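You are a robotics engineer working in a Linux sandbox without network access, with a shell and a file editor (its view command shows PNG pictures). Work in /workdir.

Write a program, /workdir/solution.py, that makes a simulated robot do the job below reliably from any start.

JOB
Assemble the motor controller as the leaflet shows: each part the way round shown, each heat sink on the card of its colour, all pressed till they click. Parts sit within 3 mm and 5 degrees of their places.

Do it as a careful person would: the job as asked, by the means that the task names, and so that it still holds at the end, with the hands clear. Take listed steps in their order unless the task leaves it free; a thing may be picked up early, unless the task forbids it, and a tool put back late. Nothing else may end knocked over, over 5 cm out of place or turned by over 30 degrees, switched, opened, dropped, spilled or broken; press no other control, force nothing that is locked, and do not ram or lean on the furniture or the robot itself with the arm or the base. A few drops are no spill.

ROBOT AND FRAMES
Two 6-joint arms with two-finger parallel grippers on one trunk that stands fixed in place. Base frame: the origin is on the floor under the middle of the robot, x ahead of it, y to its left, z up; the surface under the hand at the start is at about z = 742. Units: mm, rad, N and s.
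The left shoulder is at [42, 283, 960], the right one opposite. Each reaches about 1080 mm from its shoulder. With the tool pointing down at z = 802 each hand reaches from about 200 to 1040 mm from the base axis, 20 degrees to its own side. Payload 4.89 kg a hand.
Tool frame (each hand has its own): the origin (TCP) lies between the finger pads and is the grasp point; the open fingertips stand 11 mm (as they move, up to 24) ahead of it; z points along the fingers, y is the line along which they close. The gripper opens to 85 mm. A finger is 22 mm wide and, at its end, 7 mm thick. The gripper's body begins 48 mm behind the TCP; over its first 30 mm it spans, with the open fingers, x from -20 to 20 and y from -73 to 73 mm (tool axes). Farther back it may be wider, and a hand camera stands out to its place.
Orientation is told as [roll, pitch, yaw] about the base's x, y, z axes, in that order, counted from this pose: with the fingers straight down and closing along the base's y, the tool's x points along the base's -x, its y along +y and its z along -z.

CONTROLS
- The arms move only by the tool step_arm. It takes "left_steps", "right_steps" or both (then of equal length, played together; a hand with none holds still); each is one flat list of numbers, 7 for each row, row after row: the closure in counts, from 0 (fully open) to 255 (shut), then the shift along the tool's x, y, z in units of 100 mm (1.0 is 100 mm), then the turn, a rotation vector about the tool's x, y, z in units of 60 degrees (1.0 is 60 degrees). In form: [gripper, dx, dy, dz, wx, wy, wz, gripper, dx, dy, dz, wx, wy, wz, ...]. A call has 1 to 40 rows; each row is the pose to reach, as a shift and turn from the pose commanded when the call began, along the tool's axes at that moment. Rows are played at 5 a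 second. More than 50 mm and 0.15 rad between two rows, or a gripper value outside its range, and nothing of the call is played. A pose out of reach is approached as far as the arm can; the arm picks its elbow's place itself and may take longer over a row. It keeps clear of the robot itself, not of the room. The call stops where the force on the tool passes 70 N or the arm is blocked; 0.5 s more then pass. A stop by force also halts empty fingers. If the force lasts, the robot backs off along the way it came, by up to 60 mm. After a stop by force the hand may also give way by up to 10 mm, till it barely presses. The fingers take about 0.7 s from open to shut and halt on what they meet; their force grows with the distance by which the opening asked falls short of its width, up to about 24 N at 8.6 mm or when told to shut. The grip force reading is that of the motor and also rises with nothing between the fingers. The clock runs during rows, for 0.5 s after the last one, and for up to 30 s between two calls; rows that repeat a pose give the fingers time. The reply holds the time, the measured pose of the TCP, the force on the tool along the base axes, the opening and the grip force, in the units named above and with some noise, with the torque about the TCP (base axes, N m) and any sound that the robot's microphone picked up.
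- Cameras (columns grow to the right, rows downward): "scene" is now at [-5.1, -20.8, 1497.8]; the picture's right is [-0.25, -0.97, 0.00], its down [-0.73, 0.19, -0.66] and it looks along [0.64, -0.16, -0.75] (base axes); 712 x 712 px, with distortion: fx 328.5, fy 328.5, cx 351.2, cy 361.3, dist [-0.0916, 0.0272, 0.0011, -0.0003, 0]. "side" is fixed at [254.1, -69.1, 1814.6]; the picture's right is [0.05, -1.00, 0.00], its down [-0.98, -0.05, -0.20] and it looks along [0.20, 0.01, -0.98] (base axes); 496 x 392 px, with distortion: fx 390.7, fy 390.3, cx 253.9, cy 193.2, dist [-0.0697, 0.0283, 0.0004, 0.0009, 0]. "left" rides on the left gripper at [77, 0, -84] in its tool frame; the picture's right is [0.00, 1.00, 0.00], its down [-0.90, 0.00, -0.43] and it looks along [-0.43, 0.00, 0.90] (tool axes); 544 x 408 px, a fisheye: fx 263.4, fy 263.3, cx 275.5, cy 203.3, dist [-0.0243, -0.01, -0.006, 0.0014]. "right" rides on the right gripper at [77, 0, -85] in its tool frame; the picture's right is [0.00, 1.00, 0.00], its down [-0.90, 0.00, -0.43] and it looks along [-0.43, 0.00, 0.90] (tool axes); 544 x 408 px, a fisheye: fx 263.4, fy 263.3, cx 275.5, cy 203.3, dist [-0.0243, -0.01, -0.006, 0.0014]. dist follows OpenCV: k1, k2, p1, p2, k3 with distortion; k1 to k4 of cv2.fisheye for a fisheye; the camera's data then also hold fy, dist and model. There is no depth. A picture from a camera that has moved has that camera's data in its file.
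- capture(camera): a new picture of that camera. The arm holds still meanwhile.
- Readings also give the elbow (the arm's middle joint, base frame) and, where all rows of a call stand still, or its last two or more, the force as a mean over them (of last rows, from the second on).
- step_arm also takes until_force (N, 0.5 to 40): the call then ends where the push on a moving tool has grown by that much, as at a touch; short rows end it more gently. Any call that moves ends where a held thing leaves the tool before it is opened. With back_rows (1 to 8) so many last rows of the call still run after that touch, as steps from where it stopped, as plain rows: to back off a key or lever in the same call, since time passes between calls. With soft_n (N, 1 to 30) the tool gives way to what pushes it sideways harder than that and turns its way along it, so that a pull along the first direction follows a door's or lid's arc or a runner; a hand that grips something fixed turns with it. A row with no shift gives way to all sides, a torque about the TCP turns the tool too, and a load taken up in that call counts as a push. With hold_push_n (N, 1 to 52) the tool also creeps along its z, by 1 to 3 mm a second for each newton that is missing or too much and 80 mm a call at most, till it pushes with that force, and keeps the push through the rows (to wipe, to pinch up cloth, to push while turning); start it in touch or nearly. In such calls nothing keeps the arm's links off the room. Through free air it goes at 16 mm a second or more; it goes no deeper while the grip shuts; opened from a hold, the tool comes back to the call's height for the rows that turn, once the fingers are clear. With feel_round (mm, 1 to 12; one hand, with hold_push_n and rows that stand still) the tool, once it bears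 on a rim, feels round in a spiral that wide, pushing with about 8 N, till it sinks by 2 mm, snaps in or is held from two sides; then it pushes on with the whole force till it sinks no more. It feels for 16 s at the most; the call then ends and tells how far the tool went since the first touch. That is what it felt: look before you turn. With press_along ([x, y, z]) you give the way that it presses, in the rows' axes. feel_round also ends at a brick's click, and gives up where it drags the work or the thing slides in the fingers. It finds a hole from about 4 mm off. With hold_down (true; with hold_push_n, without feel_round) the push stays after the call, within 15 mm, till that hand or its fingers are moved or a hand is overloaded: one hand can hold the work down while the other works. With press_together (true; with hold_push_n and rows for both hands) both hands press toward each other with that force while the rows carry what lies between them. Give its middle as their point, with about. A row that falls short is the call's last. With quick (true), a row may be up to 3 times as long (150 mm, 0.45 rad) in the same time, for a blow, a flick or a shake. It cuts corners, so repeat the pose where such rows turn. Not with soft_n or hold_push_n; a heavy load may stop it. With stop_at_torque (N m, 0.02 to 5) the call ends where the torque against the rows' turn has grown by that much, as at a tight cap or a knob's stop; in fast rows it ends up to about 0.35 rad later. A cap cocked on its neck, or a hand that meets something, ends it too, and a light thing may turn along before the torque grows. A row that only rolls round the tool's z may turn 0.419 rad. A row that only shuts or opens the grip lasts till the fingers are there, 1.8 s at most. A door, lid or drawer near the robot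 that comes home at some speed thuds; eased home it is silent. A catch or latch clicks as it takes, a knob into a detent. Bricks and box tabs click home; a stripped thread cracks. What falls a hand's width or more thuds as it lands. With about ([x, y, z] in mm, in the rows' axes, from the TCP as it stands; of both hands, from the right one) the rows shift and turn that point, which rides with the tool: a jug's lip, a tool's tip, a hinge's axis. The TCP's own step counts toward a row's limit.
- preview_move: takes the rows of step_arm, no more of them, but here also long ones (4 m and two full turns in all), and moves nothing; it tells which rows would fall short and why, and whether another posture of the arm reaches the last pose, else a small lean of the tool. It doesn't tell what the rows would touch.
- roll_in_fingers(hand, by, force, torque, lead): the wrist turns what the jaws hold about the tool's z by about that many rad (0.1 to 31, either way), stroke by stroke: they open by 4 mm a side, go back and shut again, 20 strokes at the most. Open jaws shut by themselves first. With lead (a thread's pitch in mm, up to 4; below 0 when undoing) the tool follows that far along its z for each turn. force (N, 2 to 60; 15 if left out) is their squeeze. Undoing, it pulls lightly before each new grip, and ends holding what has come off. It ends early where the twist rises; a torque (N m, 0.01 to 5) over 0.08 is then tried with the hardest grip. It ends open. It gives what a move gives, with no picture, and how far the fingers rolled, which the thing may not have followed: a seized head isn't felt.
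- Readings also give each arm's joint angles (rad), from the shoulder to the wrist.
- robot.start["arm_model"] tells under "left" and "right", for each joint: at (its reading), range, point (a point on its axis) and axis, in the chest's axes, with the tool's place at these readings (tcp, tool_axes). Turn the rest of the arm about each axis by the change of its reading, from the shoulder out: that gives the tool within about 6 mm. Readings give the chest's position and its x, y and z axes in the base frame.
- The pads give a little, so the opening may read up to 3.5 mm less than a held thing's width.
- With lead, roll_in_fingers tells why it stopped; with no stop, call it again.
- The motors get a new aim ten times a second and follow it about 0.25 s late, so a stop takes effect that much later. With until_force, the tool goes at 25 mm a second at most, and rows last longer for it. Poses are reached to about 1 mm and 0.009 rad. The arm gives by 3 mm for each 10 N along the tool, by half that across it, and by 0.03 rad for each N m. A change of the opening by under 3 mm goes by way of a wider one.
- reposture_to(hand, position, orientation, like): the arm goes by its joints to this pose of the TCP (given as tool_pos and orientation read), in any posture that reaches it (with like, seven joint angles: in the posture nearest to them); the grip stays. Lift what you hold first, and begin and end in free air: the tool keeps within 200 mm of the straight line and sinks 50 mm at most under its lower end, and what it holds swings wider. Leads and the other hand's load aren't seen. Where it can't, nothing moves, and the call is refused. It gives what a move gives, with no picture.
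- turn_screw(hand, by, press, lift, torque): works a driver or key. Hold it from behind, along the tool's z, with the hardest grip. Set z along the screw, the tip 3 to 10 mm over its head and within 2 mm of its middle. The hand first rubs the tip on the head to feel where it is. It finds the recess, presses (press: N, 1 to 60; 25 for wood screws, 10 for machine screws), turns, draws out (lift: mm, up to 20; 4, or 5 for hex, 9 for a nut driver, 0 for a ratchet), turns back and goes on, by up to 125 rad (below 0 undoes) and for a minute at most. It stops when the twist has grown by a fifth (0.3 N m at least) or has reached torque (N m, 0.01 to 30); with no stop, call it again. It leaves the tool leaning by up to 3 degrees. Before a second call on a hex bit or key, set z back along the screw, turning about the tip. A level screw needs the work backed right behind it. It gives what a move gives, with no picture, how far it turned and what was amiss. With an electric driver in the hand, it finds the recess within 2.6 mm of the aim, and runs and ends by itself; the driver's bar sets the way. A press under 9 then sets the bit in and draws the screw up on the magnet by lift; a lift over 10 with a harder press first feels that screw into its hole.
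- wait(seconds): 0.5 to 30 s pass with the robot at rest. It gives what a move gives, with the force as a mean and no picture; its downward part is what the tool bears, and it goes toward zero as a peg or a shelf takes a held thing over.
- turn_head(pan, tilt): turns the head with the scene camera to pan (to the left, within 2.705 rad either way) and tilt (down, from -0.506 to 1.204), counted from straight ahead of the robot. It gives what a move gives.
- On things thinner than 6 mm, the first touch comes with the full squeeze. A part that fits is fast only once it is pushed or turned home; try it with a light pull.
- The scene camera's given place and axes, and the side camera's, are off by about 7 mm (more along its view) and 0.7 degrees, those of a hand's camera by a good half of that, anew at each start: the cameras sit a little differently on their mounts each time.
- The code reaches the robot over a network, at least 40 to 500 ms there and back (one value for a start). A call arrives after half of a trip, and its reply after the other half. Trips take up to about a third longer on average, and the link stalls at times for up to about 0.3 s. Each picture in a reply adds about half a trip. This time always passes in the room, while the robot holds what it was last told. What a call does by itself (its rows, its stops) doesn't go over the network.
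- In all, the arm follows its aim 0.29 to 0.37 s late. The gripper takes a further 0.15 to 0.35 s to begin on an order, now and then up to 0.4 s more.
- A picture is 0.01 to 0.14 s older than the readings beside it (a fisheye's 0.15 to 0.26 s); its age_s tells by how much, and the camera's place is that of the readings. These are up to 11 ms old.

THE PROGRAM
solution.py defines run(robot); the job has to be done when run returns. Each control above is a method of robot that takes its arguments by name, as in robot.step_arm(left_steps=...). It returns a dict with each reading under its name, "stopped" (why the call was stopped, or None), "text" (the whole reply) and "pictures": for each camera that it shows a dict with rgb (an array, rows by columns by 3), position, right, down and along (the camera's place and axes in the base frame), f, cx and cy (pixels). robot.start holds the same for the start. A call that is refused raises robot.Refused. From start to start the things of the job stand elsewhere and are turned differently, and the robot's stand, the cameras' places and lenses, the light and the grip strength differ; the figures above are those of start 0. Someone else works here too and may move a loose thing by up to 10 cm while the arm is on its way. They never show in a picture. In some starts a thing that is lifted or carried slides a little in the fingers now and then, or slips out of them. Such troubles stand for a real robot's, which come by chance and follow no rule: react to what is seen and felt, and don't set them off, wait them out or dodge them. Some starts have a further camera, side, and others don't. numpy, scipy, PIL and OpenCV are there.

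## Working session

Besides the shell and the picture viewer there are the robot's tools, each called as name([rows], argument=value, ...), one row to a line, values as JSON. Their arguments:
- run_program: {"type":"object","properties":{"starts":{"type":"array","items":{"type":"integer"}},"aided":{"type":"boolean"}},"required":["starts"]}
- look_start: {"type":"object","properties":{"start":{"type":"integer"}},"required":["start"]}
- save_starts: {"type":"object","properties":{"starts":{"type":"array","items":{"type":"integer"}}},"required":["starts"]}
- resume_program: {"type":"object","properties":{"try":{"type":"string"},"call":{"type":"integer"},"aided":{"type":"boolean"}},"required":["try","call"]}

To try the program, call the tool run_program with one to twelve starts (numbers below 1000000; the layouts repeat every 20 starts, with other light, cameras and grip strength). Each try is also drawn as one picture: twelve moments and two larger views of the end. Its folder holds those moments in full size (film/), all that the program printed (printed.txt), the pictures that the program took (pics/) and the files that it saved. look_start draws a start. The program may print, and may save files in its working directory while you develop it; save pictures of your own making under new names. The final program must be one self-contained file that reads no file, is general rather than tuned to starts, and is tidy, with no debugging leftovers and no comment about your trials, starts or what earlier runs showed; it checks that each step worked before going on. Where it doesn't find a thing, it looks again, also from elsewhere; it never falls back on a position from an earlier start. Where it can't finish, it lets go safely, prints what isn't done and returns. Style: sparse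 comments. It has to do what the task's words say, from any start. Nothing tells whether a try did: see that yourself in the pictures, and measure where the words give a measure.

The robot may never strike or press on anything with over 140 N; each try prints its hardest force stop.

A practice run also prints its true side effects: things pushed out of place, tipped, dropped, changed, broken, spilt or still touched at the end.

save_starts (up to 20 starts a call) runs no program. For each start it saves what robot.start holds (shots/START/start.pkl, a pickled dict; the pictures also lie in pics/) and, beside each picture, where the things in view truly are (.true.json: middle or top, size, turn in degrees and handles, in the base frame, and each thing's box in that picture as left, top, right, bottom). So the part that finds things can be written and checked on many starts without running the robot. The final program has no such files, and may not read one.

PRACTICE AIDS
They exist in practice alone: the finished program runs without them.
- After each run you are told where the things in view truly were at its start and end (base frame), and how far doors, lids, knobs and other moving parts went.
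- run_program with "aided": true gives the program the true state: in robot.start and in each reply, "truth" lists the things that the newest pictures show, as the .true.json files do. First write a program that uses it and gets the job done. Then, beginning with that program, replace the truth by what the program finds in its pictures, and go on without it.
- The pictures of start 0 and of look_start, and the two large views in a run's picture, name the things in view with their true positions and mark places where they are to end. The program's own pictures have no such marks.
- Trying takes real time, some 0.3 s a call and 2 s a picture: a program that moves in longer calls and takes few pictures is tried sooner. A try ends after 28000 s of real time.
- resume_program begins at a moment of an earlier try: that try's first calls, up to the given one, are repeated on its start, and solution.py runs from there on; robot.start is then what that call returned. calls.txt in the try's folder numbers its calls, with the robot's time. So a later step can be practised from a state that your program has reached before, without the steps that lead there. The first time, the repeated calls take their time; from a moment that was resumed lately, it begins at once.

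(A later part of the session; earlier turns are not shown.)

```bash
cd /workdir && cat src/e_bench.py src/e_stray.py src/f_plan.py
```

```text
class Bench:
    """What is known of the table: the board, the parts and where it is bare."""

    def __init__(self, board):
        self.board, self.loose, self.fitted, self.upset = board, [], [], set()
        self.corner = np.round(board[:2, 3]) - (460, 520)
        self.cells = level_grid(self.corner + 0.5, self.corner + (960, 1200), 0, 2.0)
        self.bare = np.zeros(self.cells.shape[:2], bool)
        self.searched = np.zeros_like(self.bare)

    @property
    def table(self):
        return self.board[2, 3] - BOARD_HEIGHT

    def around(self, point, radius):
        return np.linalg.norm(self.cells[..., :2] - point[:2], axis=2) < radius

    def assembly(self, near=np.zeros(3), radius=np.inf):
        """The board with what is fitted to it, as far as it lies near a point of its frame."""
        pieces = BOARD.pieces[1:] + [(np.add(p[0], foot), *p[1:]) for kind, foot in self.fitted for p in kind.shape.pieces]
        return Shape(BOARD.pieces[:1] + [p for p in pieces if np.linalg.norm(np.subtract(p[0], near)[:2]) < radius], 2.0)

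    def things(self, without=None):
        return [(BOARD, self.board), (BASE, self.board), *((kind.shape, self.board @ shift(*foot)) for kind, foot in self.fitted),
                *((part.kind.shape, part.pose) for part in self.loose if part is not without)]

    def mark_bare(self, picture):
        """Note where a picture shows the bare table; gives the cells that it shows at all."""
        picture.backdrops = [(BASE, self.board)] + [(kind.block, self.board @ shift(*foot)) for kind, foot in self.fitted]
        floor = self.cells + self.table * UP
        sight = floor - picture.eye
        seen = np.linalg.norm(sight[..., :2], axis=2) < 1.8 * -sight[..., 2]
        seen[seen] = picture.sees(floor[seen], True)
        bare = seen & (family(picture.sample(picture.project(floor))) == 0)
        self.bare |= cv2.morphologyEx(np.uint8(bare), cv2.MORPH_OPEN, np.ones((3, 3), np.uint8)) > 0
        return seen

    def take_in(self, picture, focus=None, thorough=False):
        """Learn from a picture which parts lie on the table; near focus, look afresh."""
        seen, floor = self.mark_bare(picture), self.cells + self.table * UP
        self.searched |= cv2.erode(np.uint8(self.shows_well(picture, floor, False)), np.ones((17, 17), np.uint8)) > 0

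        def in_focus(point):
            return focus is not None and np.linalg.norm((point - focus)[:2]) < 40

        def still_good(old):
            if in_focus(old.middle):
                return False
            if not self.shows_well(picture, old.middle + 0.7 * (old.kind.block.corners - old.kind.shape.centre)).all():
                return True
            new = old.seen_again(picture, 1)
            return new.fit > 0 and (new.distance > 0.8 * old.distance or new.fit > 0.7)

        before, self.loose = self.loose, [old for old in self.loose if still_good(old)]
        found, tried = [old.seen_again(picture, 3) for old in before if in_focus(old.middle)], []
        for near, kinds, alone in spot_blobs(picture, floor + 10 * UP):
            kinds = [k for k in kinds if not any(k is kind and np.linalg.norm(near - at) < 6 for kind, at in tried)]
            known = any(np.linalg.norm((old.middle - near)[:2]) < 0.8 * old.kind.shape.radius for old in self.loose)
            if known or not (alone or thorough or in_focus(near)):
                continue
            tried += [(kind, near) for kind in kinds]
            for kind in kinds:
                rests = kind.rests if kind in self.upset or (thorough and alone) else kind.rests[:1]
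                found += [try_rest(picture, kind, rest, near, self.table) for rest in rests]
        found = [s.sharpened(picture) if s.distance < 240 else s for s in found if s.fit > 0.5 and s.share > 0.75]
        for new in sorted(found, key=lambda s: -s.score * (0.5 + s.edges) * (1 if s.lies_as_usual else 0.93)):
            if new.fit > 0.5 and not any(new.overlaps(old) for old in self.loose):
                self.loose.append(new)
        for old in before:
            if old.fit > 0.65 and not any(old.overlaps(new) for new in self.loose):
                self.searched &= ~self.around(old.middle, 130) | seen

    @staticmethod
    def shows_well(picture, points, against_table=True):
        sight = points - picture.eye
        good = (np.linalg.norm(sight[..., :2], axis=-1) < 1.1 * -sight[..., 2]) & (np.linalg.norm(sight, axis=-1) < 380)
        good[good] = picture.sees(points[good], against_table)
        return good

    def take_away(self, part):
        self.loose.remove(part)
        self.bare |= self.around(part.middle, part.kind.shape.radius + 4)

    def heights(self, without):
        """The height over the table of whatever may stand on each square millimetre."""
        def fill(image, points, value, rim=0):
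            hull = cv2.convexHull(np.int32((points[:, 1::-1] - self.corner[::-1]) * 16))
            cv2.fillConvexPoly(image, hull, float(value), shift=4)
            if rim:
                cv2.polylines(image, [hull], True, float(value), 2 * rim, shift=4)

        free = cv2.resize(np.uint8(self.bare), None, fx=2, fy=2, interpolation=cv2.INTER_NEAREST)
        fill(free, apply(self.board, BASE.corners), 1, 12)
        for part in (part for part in self.loose if part.fit > 0.6 or part is without):
            corners = apply(part.pose, part.kind.shape.corners)
            sight = corners - part.eye
            fill(free, np.vstack([corners, part.eye + sight * (self.table - part.eye[2]) / sight[:, 2:]]), 1, 5)
        free = cv2.morphologyEx(free, cv2.MORPH_CLOSE, np.ones((7, 7), np.uint8))
        _, labels, stats, _ = cv2.connectedComponentsWithStats(cv2.morphologyEx(free, cv2.MORPH_OPEN, np.ones((9, 9), np.uint8)))
        free = labels == 1 + stats[1:, cv2.CC_STAT_AREA].argmax()

        # What is not known to be bare may rise away from the robot as the leaflet does; walls stand round the table.
        index = np.arange(len(free))[:, None]
        last_free = np.maximum.accumulate(np.where(free, index, -1), 0)
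        next_free = np.minimum.accumulate(np.where(free, index, 2000)[::-1], 0)[::-1]
        heights = np.minimum(24 + 1.75 * (index - last_free), (next_free - last_free) ** 2 / 70).clip(30, 330)
        heights = np.float32(15 * np.ceil(heights / 15))
        heights[free | (last_free < 0)] = 0
        back, side = np.flatnonzero(free.sum(1) > 25)[-1], np.flatnonzero(free.sum(0) > 25)[0]
        heights[:, :side + 12] = np.minimum(heights[:, :side + 12], 45)
        heights[back + 12:], heights[:, :max(side - 12, 0)] = 2000, 2000

        blocks = [block for shape, pose in self.things(without) for block in apply(pose, shape.corners).reshape(-1, 8, 3)]
        known = np.zeros_like(heights)
        for block in sorted(blocks, key=lambda b: b[:, 2].max()):
            fill(known, block, np.ceil(block[:, 2].max() - self.table - 0.4))
        return np.maximum(heights, known)


class Room:
    """For any point over the table, its level distance to the nearest thing that reaches as high."""

    def __init__(self, bench, without=None):
        heights = bench.heights(without)
        self.corner, self.table, self.levels = bench.corner, bench.table, np.unique(heights)
        self.gaps = np.stack([cv2.convertScaleAbs(cv2.distanceTransform(np.uint8(heights < level), cv2.DIST_L2, 5), alpha=2)
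                              for level in self.levels])

    def gap(self, points, radii=0):
        level = np.searchsorted(self.levels[:-1], points[..., 2] - radii - self.table - 0.5)
        cell = np.clip(points[..., :2] - self.corner + 0.5, 0, np.array(self.gaps.shape[1:]) - 1).astype(int)
        return self.gaps[level, cell[..., 0], cell[..., 1]] / 2 - 0.5 - radii

    def clearance(self, arm, poses, width, play=0.0, load=np.zeros((0, 3))):
        """The room round arm, gripper and load at each tool pose; below zero if they touch or it is out of reach."""
        reach, _, links = arm.posture(poses)
        room = np.minimum(self.gap(links, 52).min(1), reach)
        points, radii = gripper_points(width, play)
        points, radii = np.float32(np.vstack([points, load])), np.float32(np.append(radii, np.zeros(len(load))))
        for some in (np.s_[::16], np.s_[:]):
            for ok in np.array_split(np.flatnonzero(room > 0), 1 + len(poses) // 1000):
                turn, place = np.float32(poses[ok, :3, :3]), np.float32(poses[ok, None, :3, 3])
                room[ok] = np.minimum(room[ok], self.gap(points[some] @ turn.mT + place, radii[some]).min(1))
        return room


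def colour_cost(rgb, colour, light, glare, mean=None):
    """How unlikely each colour is for a paint, given the mean and spread of the light on it and of the glare."""
    mean = light[0] * colour + glare[0] if mean is None else mean
    spread = light[1] ** 2 * np.outer(colour, colour) + glare[1] ** 2 + 36 * np.eye(3)
    off = np.float32(rgb - mean)
    return 3 * np.log1p((off @ np.float32(np.linalg.inv(spread)) * off).sum(-1) / 3) + 0.5 * np.linalg.slogdet(spread)[1]


def paint_cost(rgb, paint, facing_up):
    colour = COLOURS[paint]
    if not facing_up:
        return colour_cost(rgb, colour, (0.45, 0.18), (5, 16))
    return colour_cost(rgb, colour, *((0.8, 0.25), (25, 40)) if np.ptp(colour) > 20 else ((1, 0.3), (12, 30)))


class Evidence:
    """For each ray of a picture, how much better a kind's paints explain it than what is known to be there."""

    def __init__(self, picture, bench, kind, middle, radius, cell):
        self.eye, self.cell, self.kind = picture.eye, cell, kind
        self.grid = level_grid(middle[:2] - radius, middle[:2] + radius, middle[2], cell)
        rgb, rays = picture.sample(picture.project(self.grid)), (self.grid - self.eye).reshape(-1, 3)
        depth, look = np.full(len(rays), np.inf), np.ones(len(rays), int)
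        for shape, pose in bench.things():
            back = inv(pose)
            if shape.radius + 1.5 * radius > np.linalg.norm(apply(pose, shape.centre) - middle):
                far, piece, axis = shape.cast(apply(back, self.eye), rays @ back[:3, :3].T)
                look = np.where(far < depth, 2 * shape.paint[piece] + (np.abs(pose[2, axis]) > 0.5), look)
                depth = np.minimum(depth, far)
        look = look.reshape(rgb.shape[:2])
        self.seen, known = picture.sees(self.grid), np.full(look.shape, np.inf)
        for value in np.unique(look):
            cost, there = paint_cost(rgb, value // 2, value % 2), (look == value) & self.seen
            if value in (2 * PAINT["table"] + 1, 2 * PAINT["board"] + 1):
                for _ in range(2):
                    weight = np.float32(there / (1 + (cost - cost.min()) ** 2 / 4) + 1e-6)
                    mean, total = (cv2.blur(a, (int(50 / cell),) * 2) for a in (rgb * weight[..., None], weight))
                    local = colour_cost(rgb, COLOURS[value // 2], (0, 0.17), (0, 12), mean / total[..., None])
                    cost = np.minimum(local, cost + 1.5) if _ else local
            near = cv2.dilate(np.uint8(there), np.ones((3, 3), np.uint8), iterations=int(1.5 / cell + 0.5)) > 0
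            known[near] = np.minimum(known, cost + 0.5 * ~there)[near]
        self.gains = np.zeros((len(PAINTS), 2, *look.shape), np.float32)
        for paint in np.unique(kind.shape.paint):
            for up in (0, 1):
                self.gains[paint, up] = np.where(self.seen, np.tanh((known - paint_cost(rgb, paint, up) - 0.7) / 2), 0)

    def weigh(self, turns, middles):
        """For each way the part might lie, the evidence summed over the area that it would cover."""
        points, normals, paints = self.kind.skin
        sight = np.float32(points @ turns.mT + (middles - self.eye)[:, None])
        normals = np.float32(normals @ turns.mT)
        area = np.maximum(-(normals * unit(middles - self.eye)[:, None]).sum(2), 0)
        corner = self.grid[0, 0] - self.eye
        cells = (sight[..., :2] * (corner[2] / sight[..., 2:]) - corner[:2]) / self.cell + 0.5
        row, column = np.moveaxis(cells.clip(0, np.array(self.seen.shape) - 1).astype(int), 2, 0)
        return np.stack([(area * self.gains[paints, (normals[..., 2] > 0.5) * 1, row, column]).sum(1), area.sum(1)])

    def spots(self):
        """Where something of the kind's size and colours shows, and how strongly."""
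        gain = self.gains[np.unique(self.kind.shape.paint)].max((0, 1)).clip(0)
        heat = cv2.GaussianBlur(gain, (0, 0), 0.3 * self.kind.shape.radius / self.cell)
        peaks = (heat > 0.25) & (heat == cv2.dilate(heat, np.ones((int(20 / self.cell),) * 2, np.uint8)))
        return list(zip(heat[peaks], self.grid[peaks]))


def fit_anyhow(views, near):
    """The pose that best explains the evidence of several views, however the part lies, and the share it explains."""
    rng = np.random.default_rng(0)

    def weigh(turns, middles):
        return sum(view.weigh(turns, middles) for view in views)

    def scatter(turns, middles, count, size):
        turn = Rotation.from_rotvec(rng.normal(0, 0.1 * size, (count * len(turns), 3))).as_matrix()
        return turn @ np.tile(turns, (count, 1, 1)), np.tile(middles, (count, 1)) + rng.normal(0, size, (len(turn), 3))

    turns = Rotation.random(200, rng).as_matrix()
    middles = near + rng.normal(0, 4, (len(turns), 3))
    scores = weigh(turns, middles)[0]
    for size in np.geomspace(3.5, 0.3, 24):
        new = scatter(turns, middles, 1200 // len(turns), size)
        turns, middles, scores = (np.concatenate([a, b]).reshape(-1, len(scores), *a.shape[1:])
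                                  for a, b in zip((turns, middles, scores), (*new, weigh(*new)[0])))
        keep = np.argsort(-scores.max(0))[:int(0.85 * scores.shape[1]) + 1]
        best = scores.argmax(0)[keep], keep
        turns, middles, scores = turns[best], middles[best], scores[best]
    score, area = weigh(turns[:1], middles[:1])[:, 0]
    return frame(turns[0], middles[0]) @ shift(*-views[0].kind.shape.centre), score / area


PLAY = 1.8


def raised(poses, by):
    return shift(0, 0, by) @ poses


@functools.cache
def grips(kind, axis):
    """The ways to hold a part across one of its axes: the width, tool poses in its frame and their merit."""
    middle, half = (kind.hold_low + kind.hold_high) / 2, (kind.hold_high - kind.hold_low) / 2
    width, fine = 2 * half[axis], kind.rests[0][2, 2] < 0.9
    tip = fingertip(width)
    face = np.array([(a * half[1 - axis], 0, b * half[2])
                     for a in (np.linspace(-1, 1, 15) if not kind.round else (-0.2, 0, 0.2)) for b in np.linspace(-1, 1, 9)])
    turns = [spin("z", flip) @ spin("y", lean) @ frame(TOOL_DOWN)
             for flip in (0, 180) for lean in np.arange(-180, 180, 5 if fine else 7.5)]
    offsets = np.arange(-10, 11, 1.0) if fine else (0,) if kind.round else (-6, -3, 0, 3, 6)
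    shifts = [shift(x, 0, depth - tip) for x in offsets for depth in np.arange(-3, 13, 1.0)]
    poses = np.array(turns)[:, None] @ np.array(shifts)
    cover, merit = np.zeros((2, *poses.shape[:2]))
    for i, some in enumerate(poses):
        local = (face - some[:, None, :3, 3]) @ some[:, :3, :3]
        beyond = np.stack([np.abs(local[..., 0]) - 6, local[..., 2] - tip + 5])
        inside = 5 - np.linalg.norm(beyond.clip(0), axis=0) - beyond.max(0).clip(None, 0)
        touch = np.clip(inside / 1.5 if fine else (inside - 1.2) / 3.3, 0, 1)
        cover[i] = touch.mean(1)
        merit[i] = -np.abs(touch @ face[:, 0]) / (touch.sum(1) + 1e-6) / 12
        merit[i] -= 0.01 * np.abs(local[..., 0].mean(1)) + 0.005 * (tip - local[..., 2].mean(1))
    merit += np.sqrt(cover / cover.max())
    keep = merit > (0.2 if fine else 0.4)
    return width, shift(*middle) @ spin("z", 90 * (1 - axis)) @ poses[keep], merit[keep] - 0.6 * (width > 44.5)


class Plan:
    """One arm takes a part with the tool at pick and brings the part to goal."""

    def __init__(self, score, arm, width, pick, goal, direct):
        self.score, self.arm, self.width, self.pick, self.goal, self.direct = score, arm, width, pick, goal, direct

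    @property
    def looks(self):
        """Tool poses near the pick from which the camera sees the part."""
        return raised(self.pick, 25) @ shift(0, 0, -50), raised(self.pick, 50) @ shift(0, 0, -10)


class Planner:
    """Weighs the grips on one part: at its place on the table, in its seat, and where it could be set down between."""

    def __init__(self, bench, part, foot, arms):
        self.bench, self.part, self.kind = bench, part, part.kind
        self.room = Room(bench, part)
        self.seats = [bench.board @ shift(*foot) @ spin("z", turn) for turn in self.kind.turns]
        self.ways = [(arm, *grips(self.kind, axis)) for arm in arms for axis in self.kind.axes]
        self.in_seat = [np.array([self.ease(arm, seat @ poses, width, merit, True) for seat in self.seats])
                        for arm, width, poses, merit in self.ways]

    def ease(self, arm, poses, width, so_far, seated=False):
        """How easy each tool pose is; minus infinity if it will not do."""
        lean = np.degrees(np.arccos(np.clip(-poses[:, 2, 2], -1, 1)))
        score = np.full(len(poses), -np.inf)
        ok = np.flatnonzero((lean < (48 if seated else 72)) & np.isfinite(so_far))
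        room = self.room.clearance(arm, raised(poses[ok], 0.5 * seated), width, PLAY)
        ok, room = ok[room >= 1], room[room >= 1]
        spare = self.room.clearance(arm, raised(poses[ok], -2), width, PLAY) >= 1
        score[ok] = 0.1 * np.minimum(room, 4) + 0.2 * spare - (1.2 if seated else 0.5) * (lean[ok] / 60) ** 2 - lean[ok] / 300
        return score

    def taking(self, way, pose, wanted):
        """For each grip its best tool pose on a part that lies at pose, and the score of that."""
        arm, width, poses, merit = way
        picks = np.array([pose @ spin("z", turn) @ poses for turn in (self.kind.turns if self.kind.round else (0,))])
        scores = np.array([self.ease(arm, p, width, wanted) for p in picks])
        scores += 0.03 * picks[:, :, :3, 0] @ arm.aim[:3, 0]
        best = scores.argmax(0), np.arange(len(poses))
        return picks[best], scores[best] + merit - (0.3 if arm.parked else 0) - (0 if arm.calibrated else 0.3)

    def direct(self, pose):
        plans = []
        for way, in_seat in zip(self.ways, self.in_seat):
            picks, scores = self.taking(way, pose, in_seat.max(0))
            scores = scores + in_seat + 0.02 * np.array([((seat @ way[2])[:, :3, 0] * picks[:, :3, 0]).sum(1) for seat in self.seats])
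            seat, i = np.unravel_index(scores.argmax(), scores.shape)
            goal = self.seats[seat] @ way[2][i] @ inv(picks[i]) @ pose
            plans.append(Plan(scores[seat, i], *way[:2], picks[i], goal, True))
        return max(plans, key=lambda plan: plan.score)

    def clear_spots(self, count=3):
        """Open places on the table within reach of both arms."""
        cells = self.bench.cells[::5, ::5] + (self.bench.table + 2) * UP
        inland = 2 * cv2.distanceTransform(np.uint8(self.bench.bare), cv2.DIST_L2, 3)[::5, ::5]
        worth = np.minimum(self.room.gap(cells), 80) - 0.1 * np.linalg.norm(cells[..., :2] - (500, -50), axis=2)
        worth[inland < self.kind.shape.radius + 20] = -np.inf
        for _ in range(count):
            spot = cells.reshape(-1, 3)[worth.argmax()]
            worth[np.linalg.norm(cells - spot, axis=2) < 90] = -np.inf
            yield shift(spot[0], spot[1], self.bench.table)

    def by_table(self, to_beat):
        """The best way to set the part down so that it is easier to fit from there, or None."""
        now = self.part.pose[2, :3]
        rests = [rest for rest in self.kind.rests if rest is self.kind.rests[0] or rest[2, 2] > now[2] + 0.5]
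        goals = [spot @ spin("z", yaw) @ rest for spot in self.clear_spots() for yaw in range(0, 360, 45) for rest in rests]
        worth = [max(self.direct(goal).score, goal[2, 2] - 4 if goal[2, 2] > now[2] + 0.5 else -np.inf) for goal in goals]
        takings = [self.taking(way, self.part.pose, way[3]) for way in self.ways]
        best = None
        for onward, goal in sorted(zip(worth, goals), key=lambda pair: -pair[0]):
            if onward <= to_beat or (best and onward < best.onward - 0.3):
                break
            for (arm, width, _, _), (picks, scores) in zip(self.ways, takings):
                scores = scores + self.ease(arm, goal @ inv(self.part.pose) @ picks, width, scores) + onward
                if scores.max() > (best.score if best else -np.inf):
                    best = Plan(scores.max(), arm, width, picks[scores.argmax()], goal, False)
                    best.onward = onward
        return best

    def choose(self, reluctance):
        plan = self.direct(self.part.pose)
        usual = 0.5 if self.kind.rests[0][2, 2] < 0.9 else 1.5
        if plan.score < usual - reluctance:
            plan = self.by_table(plan.score + reluctance) or plan
        return plan if np.isfinite(plan.score) else None
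```

```bash
cd /workdir && cat src/g_job.py devlog.py dv.py; cat mk.sh tv.sh
```

```text
SURVEY_STANCES = [(yaw, pitch, 150) for yaw in range(0, 360, 45) for pitch in (5, 30)]
NEAR_STANCES = [(yaw, pitch, 105) for yaw in range(0, 360, 45) for pitch in (0, 25)]
CALIBRATION_STANCES = [(0, 38, 115), (90, 25, 140), (70, -10, 105), (0, 0, 100), (-60, 40, 95), (-90, 5, 140)]
PARKING = {"left": tool((400, 430, 1070)), "right": tool((380, -340, 1070))}
CARRY_HEIGHT = 64.0


class Job:
    def __init__(self, robot):
        self.robot, self.sounds = robot, []
        self.right, self.left = self.arms = [Arm(robot, side, self.sounds) for side in ("right", "left")]
        self.bench = None
        self.eyes, self.doubts = [], []

    def travel(self, arm, room, goal, load=np.zeros((0, 3)), opening=None):
        """Go up, across and down to a tool pose, clear of all that is known."""
        width = arm.width if opening is None else opening
        points = np.vstack([gripper_points(width, 0)[0], load])

        def above(pose, extra):
            return raised(pose, max(room.table + CARRY_HEIGHT + extra - apply(pose, points)[:, 2].min(), 0))

        def tightest(stops):
            poses = [pose for a, b in zip(stops, stops[1:]) for pose in arm.path(a, b, 12)]
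            return room.clearance(arm, np.array(stops[:1] + poses), width, 0, load).min()

        routes = []
        for extra in (0, 50, 130):
            start, end = above(arm.aim, extra), above(goal, extra)
            hub = shift(*(0.25 * (start[:3, 3] + end[:3, 3]) + (220, 0.2 * arm.base[1], 0.5 * end[2, 3] + 20)))
            turned = [hub @ frame(pose[:3, :3]) for pose in (start, end)]
            routes += [[start, end], [start, hub @ tool((0, 0, 0), heading(start @ frame(TOOL_DOWN))), end], [start, *turned, end]]
        limit = min(4, *(tightest([stop]) - 1 for stop in (above(arm.aim, 0), above(goal, 0))))
        route = next((stops for stops in routes if tightest(stops) >= limit), None)
        if route is None:
            raise Trouble("no clear way")
        if route[0][2, 3] > arm.aim[2, 3] + 1 and not arm.move(route[0], settle=1):
            raise Trouble(f"stopped on the way: {arm.stopped}")
        for stops in (route[1:], [goal])[:1 + (route[-1][2, 3] > goal[2, 3] + 0.5)]:
            if not arm.move(*stops, opening=opening):
                raise Trouble(f"stopped on the way: {arm.stopped}")

    def use(self, arm):
        """Make way for an arm, and see to it that its camera's place is known."""
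        other = self.left if arm is self.right else self.right
        if not other.parked:
            self.travel(other, Room(self.bench), PARKING[other.side])
        other.parked, arm.parked = True, False
        if not arm.calibrated:
            self.calibrate(arm)

    def best_view(self, arm, room, interest, stances):
        """The reachable view that shows most of what is of interest, and how much that is."""
        interest = cv2.resize(np.float32(interest), None, fx=0.1, fy=0.1, interpolation=cv2.INTER_AREA)
        places = self.bench.cells[5::10, 5::10] + room.table * UP
        nearby = level_grid((-400, -400), (401, 401), 0, 20.0)
        best = 0, None
        for yaw, pitch, height in stances:
            view = tool((0, 0, height), yaw, pitch)
            picture = arm.view(arm.first_view[0], view, 30)
            shown = cv2.erode(np.uint8(Bench.shows_well(picture, nearby)), np.ones((3, 3), np.uint8))
            shown = shown * np.exp(1 - np.linalg.norm(nearby - picture.eye, axis=2) / 300)
            gain = cv2.filter2D(interest, -1, np.float32(shown), borderType=cv2.BORDER_CONSTANT)
            gain *= (1 + 0.1 * view[:3, 0] @ arm.aim[:3, 0]) / (1 + np.linalg.norm(places - arm.aim[:3, 3], axis=2) / 3000)
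            for eye in self.eyes:
                gain *= 1 - 0.6 * np.exp(-((places + picture.eye - eye) ** 2).sum(2) / 70 ** 2)
            better = gain > best[0] + 0.01
            poses = np.tile(view, (better.sum(), 1, 1))
            poses[:, :3, 3] += places[better]
            gain = gain[better] * (room.clearance(arm, poses, 30) > 8)
            if gain.max(initial=0) > best[0]:
                best = gain.max(), poses[gain.argmax()]
        return best

    def calibrate(self, arm):
        """Look at the board from all sides, to find where exactly it and the arm's camera are."""
        bench, pictures = self.bench, []
        room = Room(bench)
        on_board = (np.abs(apply(inv(bench.board), bench.cells)[..., :2]) < (120, 75)).all(2)
        for yaw, pitch, height in CALIBRATION_STANCES:
            gain, view = self.best_view(arm, room, on_board, [(yaw + turn, pitch, height) for turn in (0, -20, 20)])
            if gain > 15:
                self.travel(arm, room, view, opening=30)
                pictures.append(arm.picture())
        known = any(other.calibrated for other in self.arms)
        if len(pictures) < 3:
            raise Trouble(f"the {arm.side} hand cannot see enough of the board")
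        sigma = (0.2, 0.2, 0.2, 1e-3, 1e-3, 1e-3) if known else (10, 10, 2, 1e-3, 1e-3, 0.05)
        board, mount, quality = calibrate(pictures, bench.board, arm.mount, sigma)
        if quality < 0.5:
            raise Trouble("the pictures of the board do not agree")
        arm.mount, arm.calibrated = mount, True
        if not known:
            self.bench = Bench(board)
            self.bench.mark_bare(balance(arm.view(*arm.first_view)))
        for picture in pictures:
            self.bench.take_in(picture)

    def find_board(self):
        for arm in self.arms:
            picture = balance(arm.view(*arm.first_view))
            board = spot_board(picture, TABLE_Z)
            if board is not None:
                self.bench = Bench(board)
                for each in self.arms:
                    self.bench.mark_bare(balance(each.view(*each.first_view)))
                return
        raise Trouble("the board is not in sight")

    def explore(self, arm, interest, stances, least, thorough=False):
        """Take one more look; gives False if no view is worth it."""
        room = Room(self.bench)
        gain, view = self.best_view(arm, room, interest, stances)
        if gain < least:
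            return False
        if arm.parked or not arm.calibrated:
            self.use(arm)
            return self.explore(arm, interest, stances, least, thorough) or True
        self.travel(arm, room, view, opening=30)
        self.look(arm, thorough=thorough)
        return True

    def look(self, arm, focus=None, thorough=False):
        picture = arm.picture()
        self.eyes.append(picture.eye)
        self.bench.take_in(picture, focus, thorough)

    def candidates(self, kind):
        def trust(part):
            doubts = sum(np.linalg.norm(part.middle - place) < 15 for place in self.doubts)
            return part.fit - max(np.linalg.norm(part.middle - self.bench.board[:3, 3]) - 420, 0) / 600 - 0.12 * doubts

        return sorted((part for part in self.bench.loose if part.kind is kind and trust(part) > 0.5), key=trust, reverse=True)

    def search(self, names, thorough=False):
        """Look over the table until these parts are all in sight or no new view is left."""
        bench = self.bench
        near_bare = cv2.dilate(np.uint8(bench.bare), np.ones((101, 101), np.uint8)) > 0
        area = bench.around(bench.board[:3, 3], 480) & near_bare
        for arm in self.arms:
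            for _ in range(14):
                sure = [part.kind.name for name in set(names) for part in self.candidates(KINDS[name]) if part.fit > 0.6]
                if all(sure.count(name) >= names.count(name) for name in names):
                    return
                if not self.explore(arm, area & ~bench.searched, SURVEY_STANCES, 10, thorough):
                    break

    def locate(self, kind):
        for thorough in (False, True):
            self.search([kind.name], thorough)
            if self.candidates(kind):
                return self.candidates(kind)
            self.bench.searched[:], self.doubts = False, []
        raise Trouble(f"no {kind.name} is in sight")

    def plan_for(self, part, foot, reluctance):
        planner = Planner(self.bench, part, foot, self.arms)
        return planner.choose(reluctance), planner.room

    def approach(self, kind, foot, reluctance):
        """Find a part and a grip on it, and hover over it with a close look taken; gives the part, plan and room."""
        bench = self.bench
        for part in self.locate(kind):
            plan, room = self.plan_for(part, foot, reluctance)
            if plan:
                break
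        else:
            part = self.candidates(kind)[0]
            unknown = bench.around(part.middle, 170) & ~bench.bare
            if not any(self.explore(arm, unknown, NEAR_STANCES + SURVEY_STANCES, 0.5) for arm in self.arms):
                raise Trouble(f"the {kind.name} is out of reach")
            raise Trouble(f"no room to grip the {kind.name}")
        for _ in range(4):
            arm = plan.arm
            self.use(arm)
            views = [view for view in plan.looks if room.clearance(arm, view[None], plan.width, 8)[0] > 2
                     and all(np.linalg.norm((view @ arm.mount)[:3, 3] - eye) > 12 for eye in self.eyes)]
            if views:
                self.travel(arm, room, views[0], opening=max(plan.width + 16, 45))
                self.look(arm, part.middle)
            else:
                self.look_about(arm, part.middle)
            near = [p for p in self.candidates(kind) if np.linalg.norm(p.middle - part.middle) < 120]
            if not any(p.certain for p in near):
                self.doubts.append(part.middle)
            if not near:
                raise Trouble(f"the {kind.name} is not where it was seen")
            part = min(near, key=lambda p: np.linalg.norm(p.middle - part.middle))
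            plan, room = self.plan_for(part, foot, reluctance)
            if not plan:
                raise Trouble(f"no room to grip the {kind.name}")
            if plan.arm is arm and part.certain and np.array_equal(part.eye, self.eyes[-1]):
                return part, plan, room
        raise Trouble(f"no clear look at the {kind.name}")

    def pick(self, part, plan, room):
        """Grip the part and lift it; gives its pose in the tool frame."""
        arm, kind = plan.arm, part.kind
        spare = room.clearance(arm, plan.pick[None], plan.width, PLAY)[0]
        self.travel(arm, room, raised(plan.pick, 36), opening=plan.width + 2 * (PLAY + min(spare - 1, 4.5)))
        arm.reach(raised(plan.pick, 36))
        arm.aim = arm.pose
        arm.move(plan.pick, settle=1, until_force=5)
        if arm.pose[2, 3] > plan.pick[2, 3] + 1.5:
            arm.move(raised(arm.aim, 45))
            raise Trouble(f"a finger met something over the {kind.name}")
        arm.grip(0)
        held = inv(arm.pose) @ part.pose
        self.bench.take_away(part)
        if abs(arm.width - plan.width + 1) > 2.5:
            arm.grip(arm.width + 8)
            arm.move(raised(arm.aim, 50))
            self.look_about(arm, part.middle)
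            raise Trouble(f"the fingers missed the {kind.name}")
        return squared(kind, held)

    def look_about(self, arm, place):
        bench = self.bench
        room = Room(bench)
        view = self.best_view(arm, room, bench.around(place, 70), NEAR_STANCES)[1]
        if view is not None:
            self.travel(arm, room, view, opening=30)
        bench.searched &= ~bench.around(place, 150)
        self.look(arm, place)

    def carry(self, arm, room, kind, held, goal):
        """Bring the held part to a pose."""
        self.travel(arm, room, goal @ inv(held), apply(held, kind.shape.corners))
        if arm.width < 4:
            raise Trouble(f"the {kind.name} slipped out")

    def check_grip(self, picture, kind, held):
        """The held part's pose in the tool frame as the picture shows it."""
        pose = refine([picture], kind.shape, picture.tool @ held, (1.5, 0.5, 0.8, 0.01, 0.04, 0.01), picture.tool, (4, 3, 2, 1.5))[0]
        return inv(picture.tool) @ pose

    def set_down(self, arm, room, kind, held, goal):
        self.carry(arm, room, kind, held, raised(goal, 12))
        arm.move(raised(goal, -3) @ inv(held), until_force=2, step=2.5, settle=0)
        pose = arm.pose @ held
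        arm.grip(arm.width + 10)
        arm.move(raised(arm.aim, 55))
        self.look_about(arm, apply(pose, kind.shape.centre))

    def insert(self, arm, room, kind, held, foot, goal):
        """Fit the held part; gives whether it clicked."""
        bench = self.bench
        turn = min(kind.turns, key=lambda t: angle(inv(goal) @ bench.board @ spin("z", t)))
        place = shift(*foot) @ (frame(bench.board[:3, :3].T @ goal[:3, :3]) if kind.round else spin("z", turn))
        self.carry(arm, room, kind, held, raised(bench.board @ place, kind.depth + 10))
        for _ in range(3):
            picture = arm.picture()
            held = self.check_grip(picture, kind, held)
            picture.blinds.append((kind.shape, arm.pose @ held))
            board = refine([picture], bench.assembly(foot, 75), bench.board, (1.5, 1.5, 0.3, 0.002, 0.002, 0.004), reaches=(3, 2, 1.5))[0]
            seated = board @ place @ inv(held)
            arm.reach(raised(seated, kind.depth + 3))
            heard = len(self.sounds)
            arm.aim = arm.pose
            arm.move(raised(seated, -2), until_force=4, step=3, settle=0)
            for force in (14, 20):
                if clicked(self.sounds[heard:]):
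                    break
                feel = {"feel_round": 1.5 if kind.name == "processor" else 3} if arm.pose[2, 3] > seated[2, 3] + kind.depth - 2.5 else {}
                arm.play([arm.aim] * (3 if feel else 6), hold_push_n=force, press_along=list(map(float, -arm.aim[2, :3])), **feel)
            if clicked(self.sounds[heard:]) or arm.pose[2, 3] < seated[2, 3] + 0.4 * kind.depth:
                break
            arm.move(raised(seated, kind.depth + 10))
        else:
            raise Trouble(f"the {kind.name} does not go in")
        arm.grip(arm.width + 2 * PLAY + 0.2)
        arm.move(raised(arm.aim, 30), settle=1)
        return clicked(self.sounds[heard:])

    def press_home(self, arm, kind, foot):
        """Press on a part in its seat with the shut fingertips; gives whether it clicked."""
        bench = self.bench
        top = bench.board @ shift(*foot) @ shift(0, 0, kind.top)
        poses = np.array([top @ tool((0, 0, fingertip(0)), yaw) for yaw in (0, 180)])
        room = Room(bench)
        pose = poses[(np.minimum(room.clearance(arm, poses, 0), 3) + poses[:, :3, 0] @ arm.aim[:3, 0]).argmax()]
        self.travel(arm, room, raised(pose, 14), opening=0)
        heard = len(self.sounds)
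        arm.move(raised(pose, -3), until_force=6, step=3, settle=0)
        for force in (20, 35):
            if not clicked(self.sounds[heard:]):
                arm.play([arm.aim] * 6, hold_push_n=force)
        arm.move(raised(arm.aim, 30), settle=1)
        return clicked(self.sounds[heard:])

    def fit(self, kind, foot):
        """Fetch a part and click it into its seat."""
        moves, trouble, self.eyes, self.doubts = 0, None, [], []
        for _ in range(10):
            arm = None
            try:
                part, plan, room = self.approach(kind, foot, 0.4 * (1 + moves))
                held, arm = self.pick(part, plan, room), plan.arm
                if not plan.direct:
                    moves += 1
                    self.set_down(arm, room, kind, held, plan.goal)
                elif self.insert(arm, room, kind, held, foot, plan.goal) or self.press_home(arm, kind, foot):
                    self.bench.fitted.append((kind, foot))
                    return
                else:
                    self.bench.fitted.append((kind, foot))
                    print("NO CLICK", kind.name)
                    return
            except Trouble as why:
                trouble = why
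                print("TROUBLE", why)
                if arm:
                    self.bench.upset.add(kind)
                if arm and arm.opening == 0 and arm.width > 4:
                    spot = next(Planner(self.bench, part, foot, [arm]).clear_spots())
                    goal = shift(*(spot[:2, 3] - part.middle[:2])) @ part.pose
                    self.set_down(arm, room, kind, held, goal)
                elif arm:
                    self.look_about(arm, arm.pose[:3, 3])
        print("GAVE UP", kind.name, trouble)

    def work(self):
        self.find_board()
        self.use(self.right)
        self.search([name for name, _ in STEPS])
        for name, foot in STEPS:
            self.fit(KINDS[name], foot)
        for arm in self.arms:
            if not arm.parked:
                self.travel(arm, Room(self.bench), PARKING[arm.side])


def clicked(sounds):
    text = " ".join(sounds)
    return text.rfind("snap") > text.rfind("pop")


def squared(kind, held):
    """Where a part comes to lie in the tool frame once the pads have shut on it."""
    middle = (kind.hold_low + kind.hold_high) / 2
    across = max((s * held[:3, axis] for axis in (0, 1) for s in (-1, 1)), key=lambda v: v[1])
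    turn = np.eye(3) if kind.round else Rotation.align_vectors([(0, 1, 0)], [across])[0].as_matrix()
    return frame(turn @ held[:3, :3], apply(held, middle) * (1, 0, 1)) @ shift(*-middle)


def run(robot):
    Job(robot).work()


import resource, pickle, time, traceback, sys
np.set_printoptions(precision=1,suppress=True,linewidth=200)
LOG=[]; TAG=['']; EV=[]; JOB=[]; OUT=open('trace.txt','w'); NOW=[0]; NC=[0]
def tr(*a): print('%4.0f #%d'%(NOW[0],NC[0]),*a,file=OUT,flush=True)
_print=print
def print(*a,**k):
    if 'file' not in k: tr('>>',*a)
    _print(*a,**k)
def short(t):
    t=str(t or '').split('hand): ')[-1].split('; the commanded')[0]
    return 'touch' if 'changed by as much' in t else t[:90]
class Spy:
    def __init__(s,r): s.r=r; s.start=r.start; s.Refused=r.Refused
    def __getattr__(s,n):
        def f(**k):
            NC[0]+=1; rep=getattr(s.r,n)(**k); NOW[0]=rep.get('time',NOW[0])
            if n=='capture':
                d=rep['pictures'][k['camera']]; arm=JOB[0].right if k['camera']=='right' else JOB[0].left
                st=[f.name for f in traceback.extract_stack()]; tg=st[-4] if st[-3]=='look' else st[-3]
                LOG.append(dict(tag=tg,part=TAG[0],hand=k['camera'],pic={a:b for a,b in d.items() if a!='truth'},tool=arm.pose,width=arm.width,mount=arm.mount,truth=rep.get('truth'),call=NC[0],board=JOB[0].bench.board,fitted=[(kk.name,f) for kk,f in JOB[0].bench.fitted]))
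                tr('pic',len(LOG)-1,tg,k['camera'],rep.get('heard') or '',[a for a in rep if len(LOG)==1] or '')
            elif n=='step_arm':
                h='left' if 'left_steps' in k else 'right'; o=' '.join('%s=%s'%(a[:4],b) for a,b in k.items() if 'steps' not in a and a!='press_along')
                if o or rep.get('stopped') or rep.get('heard'):
                    tr('  ',o,np.array(rep[h+'_tool_pos']),'F',np.array(rep[h+'_wrist_force']),'w',rep[h+'_width'],rep.get('heard') or '',short(rep.get('stopped')),[v for a,v in rep.items() if 'first touch' in a] or '')
            return rep
        return f
def wrapm(cls,name,before=None,after=None):
    f=getattr(cls,name)
    def g(*a,**k):
        if before: before(*a,**k)
        r=f(*a,**k)
        if after: after(r,*a,**k)
        return r
    setattr(cls,name,g)
def lean(T): return np.degrees(np.arccos(np.clip(-T[2,2],-1,1)))
def six(T): return np.r_[T[:3,3],np.degrees(rotvec(T))]
def _fit(job,kind,foot): TAG[0]=kind.name; tr('=====',kind.name,foot,'cpu %.0f'%time.process_time(),resource.getrusage(0).ru_maxrss>>10)
wrapm(Job,'fit',_fit,lambda *a: dump())
wrapm(Job,'plan_for',None,lambda r,job,part,*a: tr('plan',part.middle,'fit %.2f e %.2f d %.0f up %.2f yaw %.0f'%(part.fit,part.edges,part.distance,part.pose[2,2],heading(part.pose)),r[0] and '%s %s sc %.2f w %.0f lean %.0f/%.0f tip %s'%(r[0].arm.side,'direct' if r[0].direct else 'table %s'%r[0].goal[:2,3],r[0].score,r[0].width,lean(r[0].pick),lean(r[0].goal@inv(part.pose)@r[0].pick),apply(inv(part.pose)@r[0].pick,[0,0,fingertip(r[0].width)]))))
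def _cg(r,job,pic,kind,held,*a):
    LOG[-1].update(held0=held,held=r if isinstance(r,np.ndarray) else None)
    if isinstance(r,np.ndarray): tr('  grip moved',apply(r,kind.shape.centre)-apply(held,kind.shape.centre),np.degrees(rotvec(r@inv(held))))
wrapm(Job,'check_grip',None,_cg)
wrapm(Job,'search',None,lambda r,job,names,*a: len(names)>1 and tr('loose',[(p.kind.name,*map(int,p.middle[:2]),round(float(p.fit),2)) for p in job.bench.loose]))
_cal=calibrate
def calibrate(*a):
    r=_cal(*a); tr('cal',len(a[0]),six(r[0]),six(inv(CAMERA_MOUNT)@r[1]),'q %.2f'%r[2]); return r
def _reach(r,arm,pose): tr('  reach',pose[:3,3],'err',arm.pose[:3,3]-pose[:3,3],np.degrees(rotvec(arm.pose@inv(pose))))
wrapm(Arm,'reach',None,_reach)
wrapm(Job,'__init__',None,lambda r,job,*a: JOB.append(job))
def dump():
    b=JOB[0].bench
    pickle.dump((LOG,b and dict(board=b.board,bare=np.packbits(b.bare),loose=[(p.kind.name,p.pose,p.eye,p.fit,p.distance) for p in b.loose],fitted=[(k.name,f) for k,f in b.fitted])),open('log.pkl','wb'))
_run=run
def run(robot):
    try: _run(Spy(robot))
    except Exception: tr(traceback.format_exc()); _print(traceback.format_exc()[-700:])
    finally: tr('end cpu %.0f'%time.process_time()); dump()
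import glob,pickle,sys,json,time
import numpy as np, cv2
np.set_printoptions(precision=2,suppress=True,linewidth=200)
for f in sorted(glob.glob('/workdir/src/[a-y]_*.py')): exec(compile(open(f).read(),f,'exec'))
def save(name,rgb): cv2.imwrite(name,np.ascontiguousarray(np.clip(rgb,0,255).astype(np.uint8)[...,::-1]))
def grid(ims,n):
    ims=list(ims)
    while len(ims)%n: ims.append(np.zeros_like(ims[0]))
    return np.vstack([np.hstack(ims[i:i+n]) for i in range(0,len(ims),n)])
def reading(r,h): return frame(Rotation.from_euler('xyz',r[h+'_orientation']).as_matrix()@TOOL_DOWN,r[h+'_tool_pos'])
MOUNT=frame(Rotation.from_matrix(np.array([[0,1,0],[-.9026,0,-.4305],[-.4305,0,.9026]]).T).as_matrix(),[77,0,-85])
X0={'right':np.array([1.533,-3.507,5.814,-6.691e-3,-3.24e-3,-2.363e-3]),'left':np.array([-1.496,-0.52,1.836,3.219e-3,-0.553e-3,2.236e-3])}
def logpic(d,X=X0):
    h=d['hand']; return Picture(d['pic'],reading(d['last'],h)@MOUNT@twist(X[h]))
def overlay(pic,shape,pose,half=30,n=400,P=None,ground=None,up=None):
    P=apply(pose,shape.centre) if P is None else P
    d=unit(P-pic.eye); up=-pic.pose[:3,1]*-1 if up is None else up
    ex=unit(np.cross(d,up)); ey=np.cross(d,ex); s=2*half/n
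    j,i=np.meshgrid(np.arange(n)-(n-1)/2,np.arange(n)-(n-1)/2)
    im=np.clip(pic.sample(pic.project(P+s*(j[...,None]*ex+i[...,None]*ey))),0,255).astype(np.uint8).copy()
    if shape is not None:
        q=apply(pose,shape.outline(pic,pose,ground)[0])-pic.eye
        q=q/(q@d)[:,None]*np.linalg.norm(P-pic.eye)
        for a,b in zip(q@ex/s+(n-1)/2,q@ey/s+(n-1)/2): cv2.circle(im,(int(a*16),int(b*16)),14,(255,0,255) if im[int(np.clip(b,0,n-1)),int(np.clip(a,0,n-1)),1]>120 else (255,255,0),-1,cv2.LINE_AA,4)
    return im
NM={'green terminal block':'green terminal','orange terminal block':'orange terminal','black relay':'relay','processor module':'processor'}
def nm(n): return NM.get(n,n.replace(' driver','').replace(' blade',''))
def frompkl(d,mount=None):
    p=balance(Picture(d['pic'],d['tool']@(d['mount'] if mount is None else mount))); p.tool=d['tool']; p.blinds=[(gripper_shape(d['width']),d['tool'])]; p.tag=d['tag']; return p
import resource
def rss(): return resource.getrusage(resource.RUSAGE_SELF).ru_maxrss//1024
class Rb:
    def __init__(s,n): s.start=pickle.load(open(f'shots/{n%20}/start.pkl','rb'))
def load(run):
    LOG,X=pickle.load(open(f'runs/{run}/log.pkl','rb'))
    last={d['hand']:d['mount'] for d in LOG}
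    for d in LOG: d['mount']=last[d['hand']]
    return LOG,X
def bench_of(X):
    b=Bench(X['board']); b.bare=np.unpackbits(X['bare'])[:b.bare.size].reshape(b.bare.shape)>0
    for n,pose,eye,fit,dist in X['loose']:
        p=Sighting.__new__(Sighting); p.kind,p.pose,p.eye,p.fit,p.distance,p.edges=KINDS[n],pose,eye,fit,dist,.5; p.middle=apply(pose,p.kind.shape.centre); b.loose.append(p)
    b.fitted=[(KINDS[n],f) for n,f in X['fitted']]
    return b
class Fake(Rb):
    class Refused(Exception): pass
    def __init__(s,n,verbose=True):
        Rb.__init__(s,n); s.rep={k:v for k,v in s.start.items() if k!='pictures'}; s.T={h:reading(s.start,h) for h in ('left','right')}; s.verbose=verbose
    def step_arm(s,**k):
        h='left' if 'left_steps' in k else 'right'; r=np.reshape(k[h+'_steps'],(-1,7))[-1]
        T=s.T[h]=s.T[h]@twist(np.r_[r[1:4]*100,r[4:]*np.radians(60)])
        s.rep[h+'_tool_pos']=T[:3,3]; s.rep[h+'_orientation']=Rotation.from_matrix(T[:3,:3]@TOOL_DOWN).as_euler('xyz'); s.rep[h+'_width']=85.1-r[0]/3
        if s.verbose: print(h,len(k[h+'_steps'])//7,T[:3,3],np.degrees(s.rep[h+'_orientation']),rss())
        return dict(s.rep)
    def capture(s,camera): raise SystemExit
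    def put(s,arm,T): s.T[arm.side]=arm.aim=arm.pose=T
cd /workdir; cat src/[a-y]_*.py devlog.py > solution.py; python -m pyflakes solution.py 2>/dev/null | head
# tv.sh run from-pattern lines
grep -v "  reach\|unti=5.*[^h]$" runs/$1/trace.txt | grep -A${3:-30} -m1 "$2" | sed 's/  */ /g; s/it sank and bears again, or is held from two sides/sank/' | cut -c1-${4:-170}
```

View /workdir/start0/pics/000_scene.png

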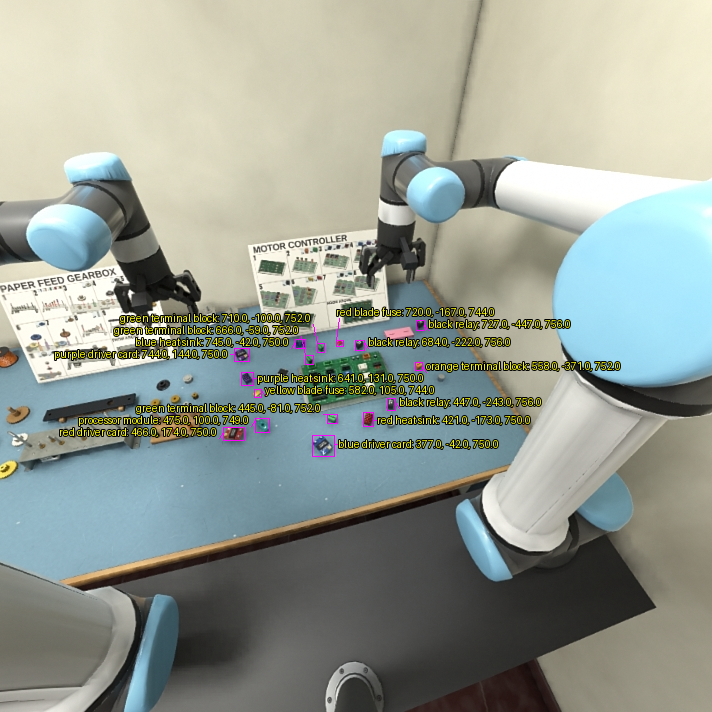

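```bash
cd /workdir && for r in runs/013_*; do echo "== $r snaps $(grep -o snap $r/trace.txt | wc -l) pops $(grep -o ' pop' $r/trace.txt | wc -l)"; grep ">>" $r/trace.txt | sed 's/^ *[0-9]* #[0-9]* >> //' | cut -c1-90 | sort | uniq -c | sort -rn | head -8; done; cat t14.py; cat t12.py
```

```text
== runs/013_start1 snaps 20 pops 1
== runs/013_start13 snaps 19 pops 0
== runs/013_start15 snaps 18 pops 0
     10 TROUBLE no room to grip the red fuse
      1 TROUBLE the fingers missed the green terminal
      1 GAVE UP red fuse no room to grip the red fuse
== runs/013_start19 snaps 18 pops 0
      9 TROUBLE no green terminal is in sight
      1 TROUBLE stopped on the way: stopped in row 8 (right hand): the held thing left the tool; t
      1 TROUBLE stopped on the way: stopped in row 11 (right hand): the held thing left the tool; 
      1 TROUBLE move refused: row 1 steps farther than a row can; nothing moved
      1 TROUBLE a finger met something over the orange terminal
      1 GAVE UP green terminal no green terminal is in sight
== runs/013_start2 snaps 17 pops 0
     10 TROUBLE no room to grip the relay
     10 TROUBLE no room to grip the red fuse
      1 TROUBLE the blue card is not where it was seen
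      1 TROUBLE a finger met something over the relay
      1 TROUBLE a finger met something over the purple heat sink
      1 GAVE UP relay no room to grip the relay
      1 GAVE UP red fuse no room to grip the red fuse
== runs/013_start3 snaps 16 pops 1
     10 TROUBLE no room to grip the red fuse
     10 TROUBLE no room to grip the green terminal
      6 TROUBLE no clear way
      2 TROUBLE no red card is in sight
      1 TROUBLE the fingers missed the red card
      1 TROUBLE move refused: row 1 steps farther than a row can; nothing moved
      1 NO CLICK red heat sink
      1 GAVE UP red fuse no room to grip the red fuse
== runs/013_start4 snaps 18 pops 0
      8 TROUBLE no room to grip the red heat sink
      1 TROUBLE stopped on the way: stopped in row 9 (right hand): the held thing left the tool; t
      1 GAVE UP red heat sink no room to grip the red heat sink
== runs/013_start5 snaps 21 pops 2
      1 TROUBLE the processor is not where it was seen
      1 TROUBLE a finger met something over the relay
      1 TROUBLE a finger met something over the display
from dv import *
def pick_views(LOG,at,cond,n=3):
    P=[frompkl(d) for d in LOG if cond(d) and d['tag']!='insert' and np.linalg.norm((d['tool']@d['mount'])[:3,3]-at)<330]
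    P=[p for p in P if Bench.shows_well(p,at+15*np.array([[1,0,0],[-1,0,0],[0,1,0],[0,-1,0]]),False).all()]
    out=[]
    while P and len(out)<n:
        p=max(P,key=lambda p:min([.9]+[np.linalg.norm(unit(p.eye-at)-unit(q.eye-at)) for q in out])-np.linalg.norm(p.eye-at)/400); P.remove(p); out.append(p)
    return out
def show(views,P,k,pose):
    v=views[0]; g=v.gains[np.unique(k.shape.paint)].max((0,1))
    return [cv2.resize(np.uint8(127+127*g)[::-1,::-1,None].repeat(3,2),(200,200))]+[overlay(p,k.shape,pose,30,200) for p in P]
if __name__=='__main__':
  ims=[]
  for run,name,at,cond in (('013_start19','green terminal',(740,-177,770),lambda d:95<d['call']<600),('013_start15','red fuse',(710,-332,748),lambda d:d['part'] in('red fuse','yellow fuse')),('013_start13','red fuse',(694,-338,746),lambda d:d['call']<260),('013_start2','yellow fuse',(662,-285,746),lambda d:d['part'] in('relay','red fuse'))):
    LOG,X=load(run); at=np.array(at,float); k=KINDS[name]; P=pick_views(LOG,at,cond); b=Bench(X['board']); b.fitted=[(KINDS[n],f) for n,f in [d for d in LOG if cond(d)][-1]['fitted']]
    t=time.time(); V=[Evidence(p,b,k,at+(3,-3,4),50,.8) for p in P]; t1=time.time()
    pose,share=fit_anyhow(V,at+(3,-3,4)); print(name,len(P),len(k.skin[0]),apply(pose,k.shape.centre),pose[2,:3],'%.2f'%share,'%.1f %.1f'%(t1-t,time.time()-t1),[[(round(float(h),2),s[:2].round()) for h,s in v.spots()] for v in V[:1]])
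    ims+=(show(V,P,k,pose)+[np.zeros((200,200,3),np.uint8)]*3)[:4]
  save('v.png',grid(ims,8))
from dv import *
def lean(T): return np.degrees(np.arccos(np.clip(-T[2,2],-1,1)))
def show(part,r): return r and '%s %s sc %.2f w %.0f lean %.0f/%.0f tip %s'%(r.arm.side,'direct' if r.direct else 'table %s'%r.goal[:2,3],r.score,r.width,lean(r.pick),lean(r.goal@inv(part.pose)@r.pick),apply(inv(part.pose)@r.pick,[0,0,fingertip(r.width)]))
if __name__=='__main__':
  LOG,X=load('012_start1'); del LOG
  b=bench_of(X); R=Rb(1); arms=[Arm(R,s,[]) for s in ('right','left')]; arms[0].calibrated=True; arms[1].parked=True
  part=[p for p in b.loose if p.kind.name=='processor'][0]
  b.fitted=[(KINDS[n],f) for n,f in STEPS[:16]]
  t=time.time(); print(show(part,Planner(b,part,STEPS[16][1],arms).choose(.4)),time.time()-t,rss())
  for i,(n,f) in enumerate(STEPS):
    b.fitted=[(KINDS[n],f) for n,f in STEPS[:i]]; k=KINDS[n]
    part.kind=k; part.pose=shift(480,-40,b.table)@spin('z',30)@k.rests[0]; part.middle=apply(part.pose,k.shape.centre); part.eye=part.middle+200*UP
    t=time.time(); print(n,k.top,show(part,Planner(b,part,f,arms).choose(.4)),'%.1f'%(time.time()-t),rss())
```

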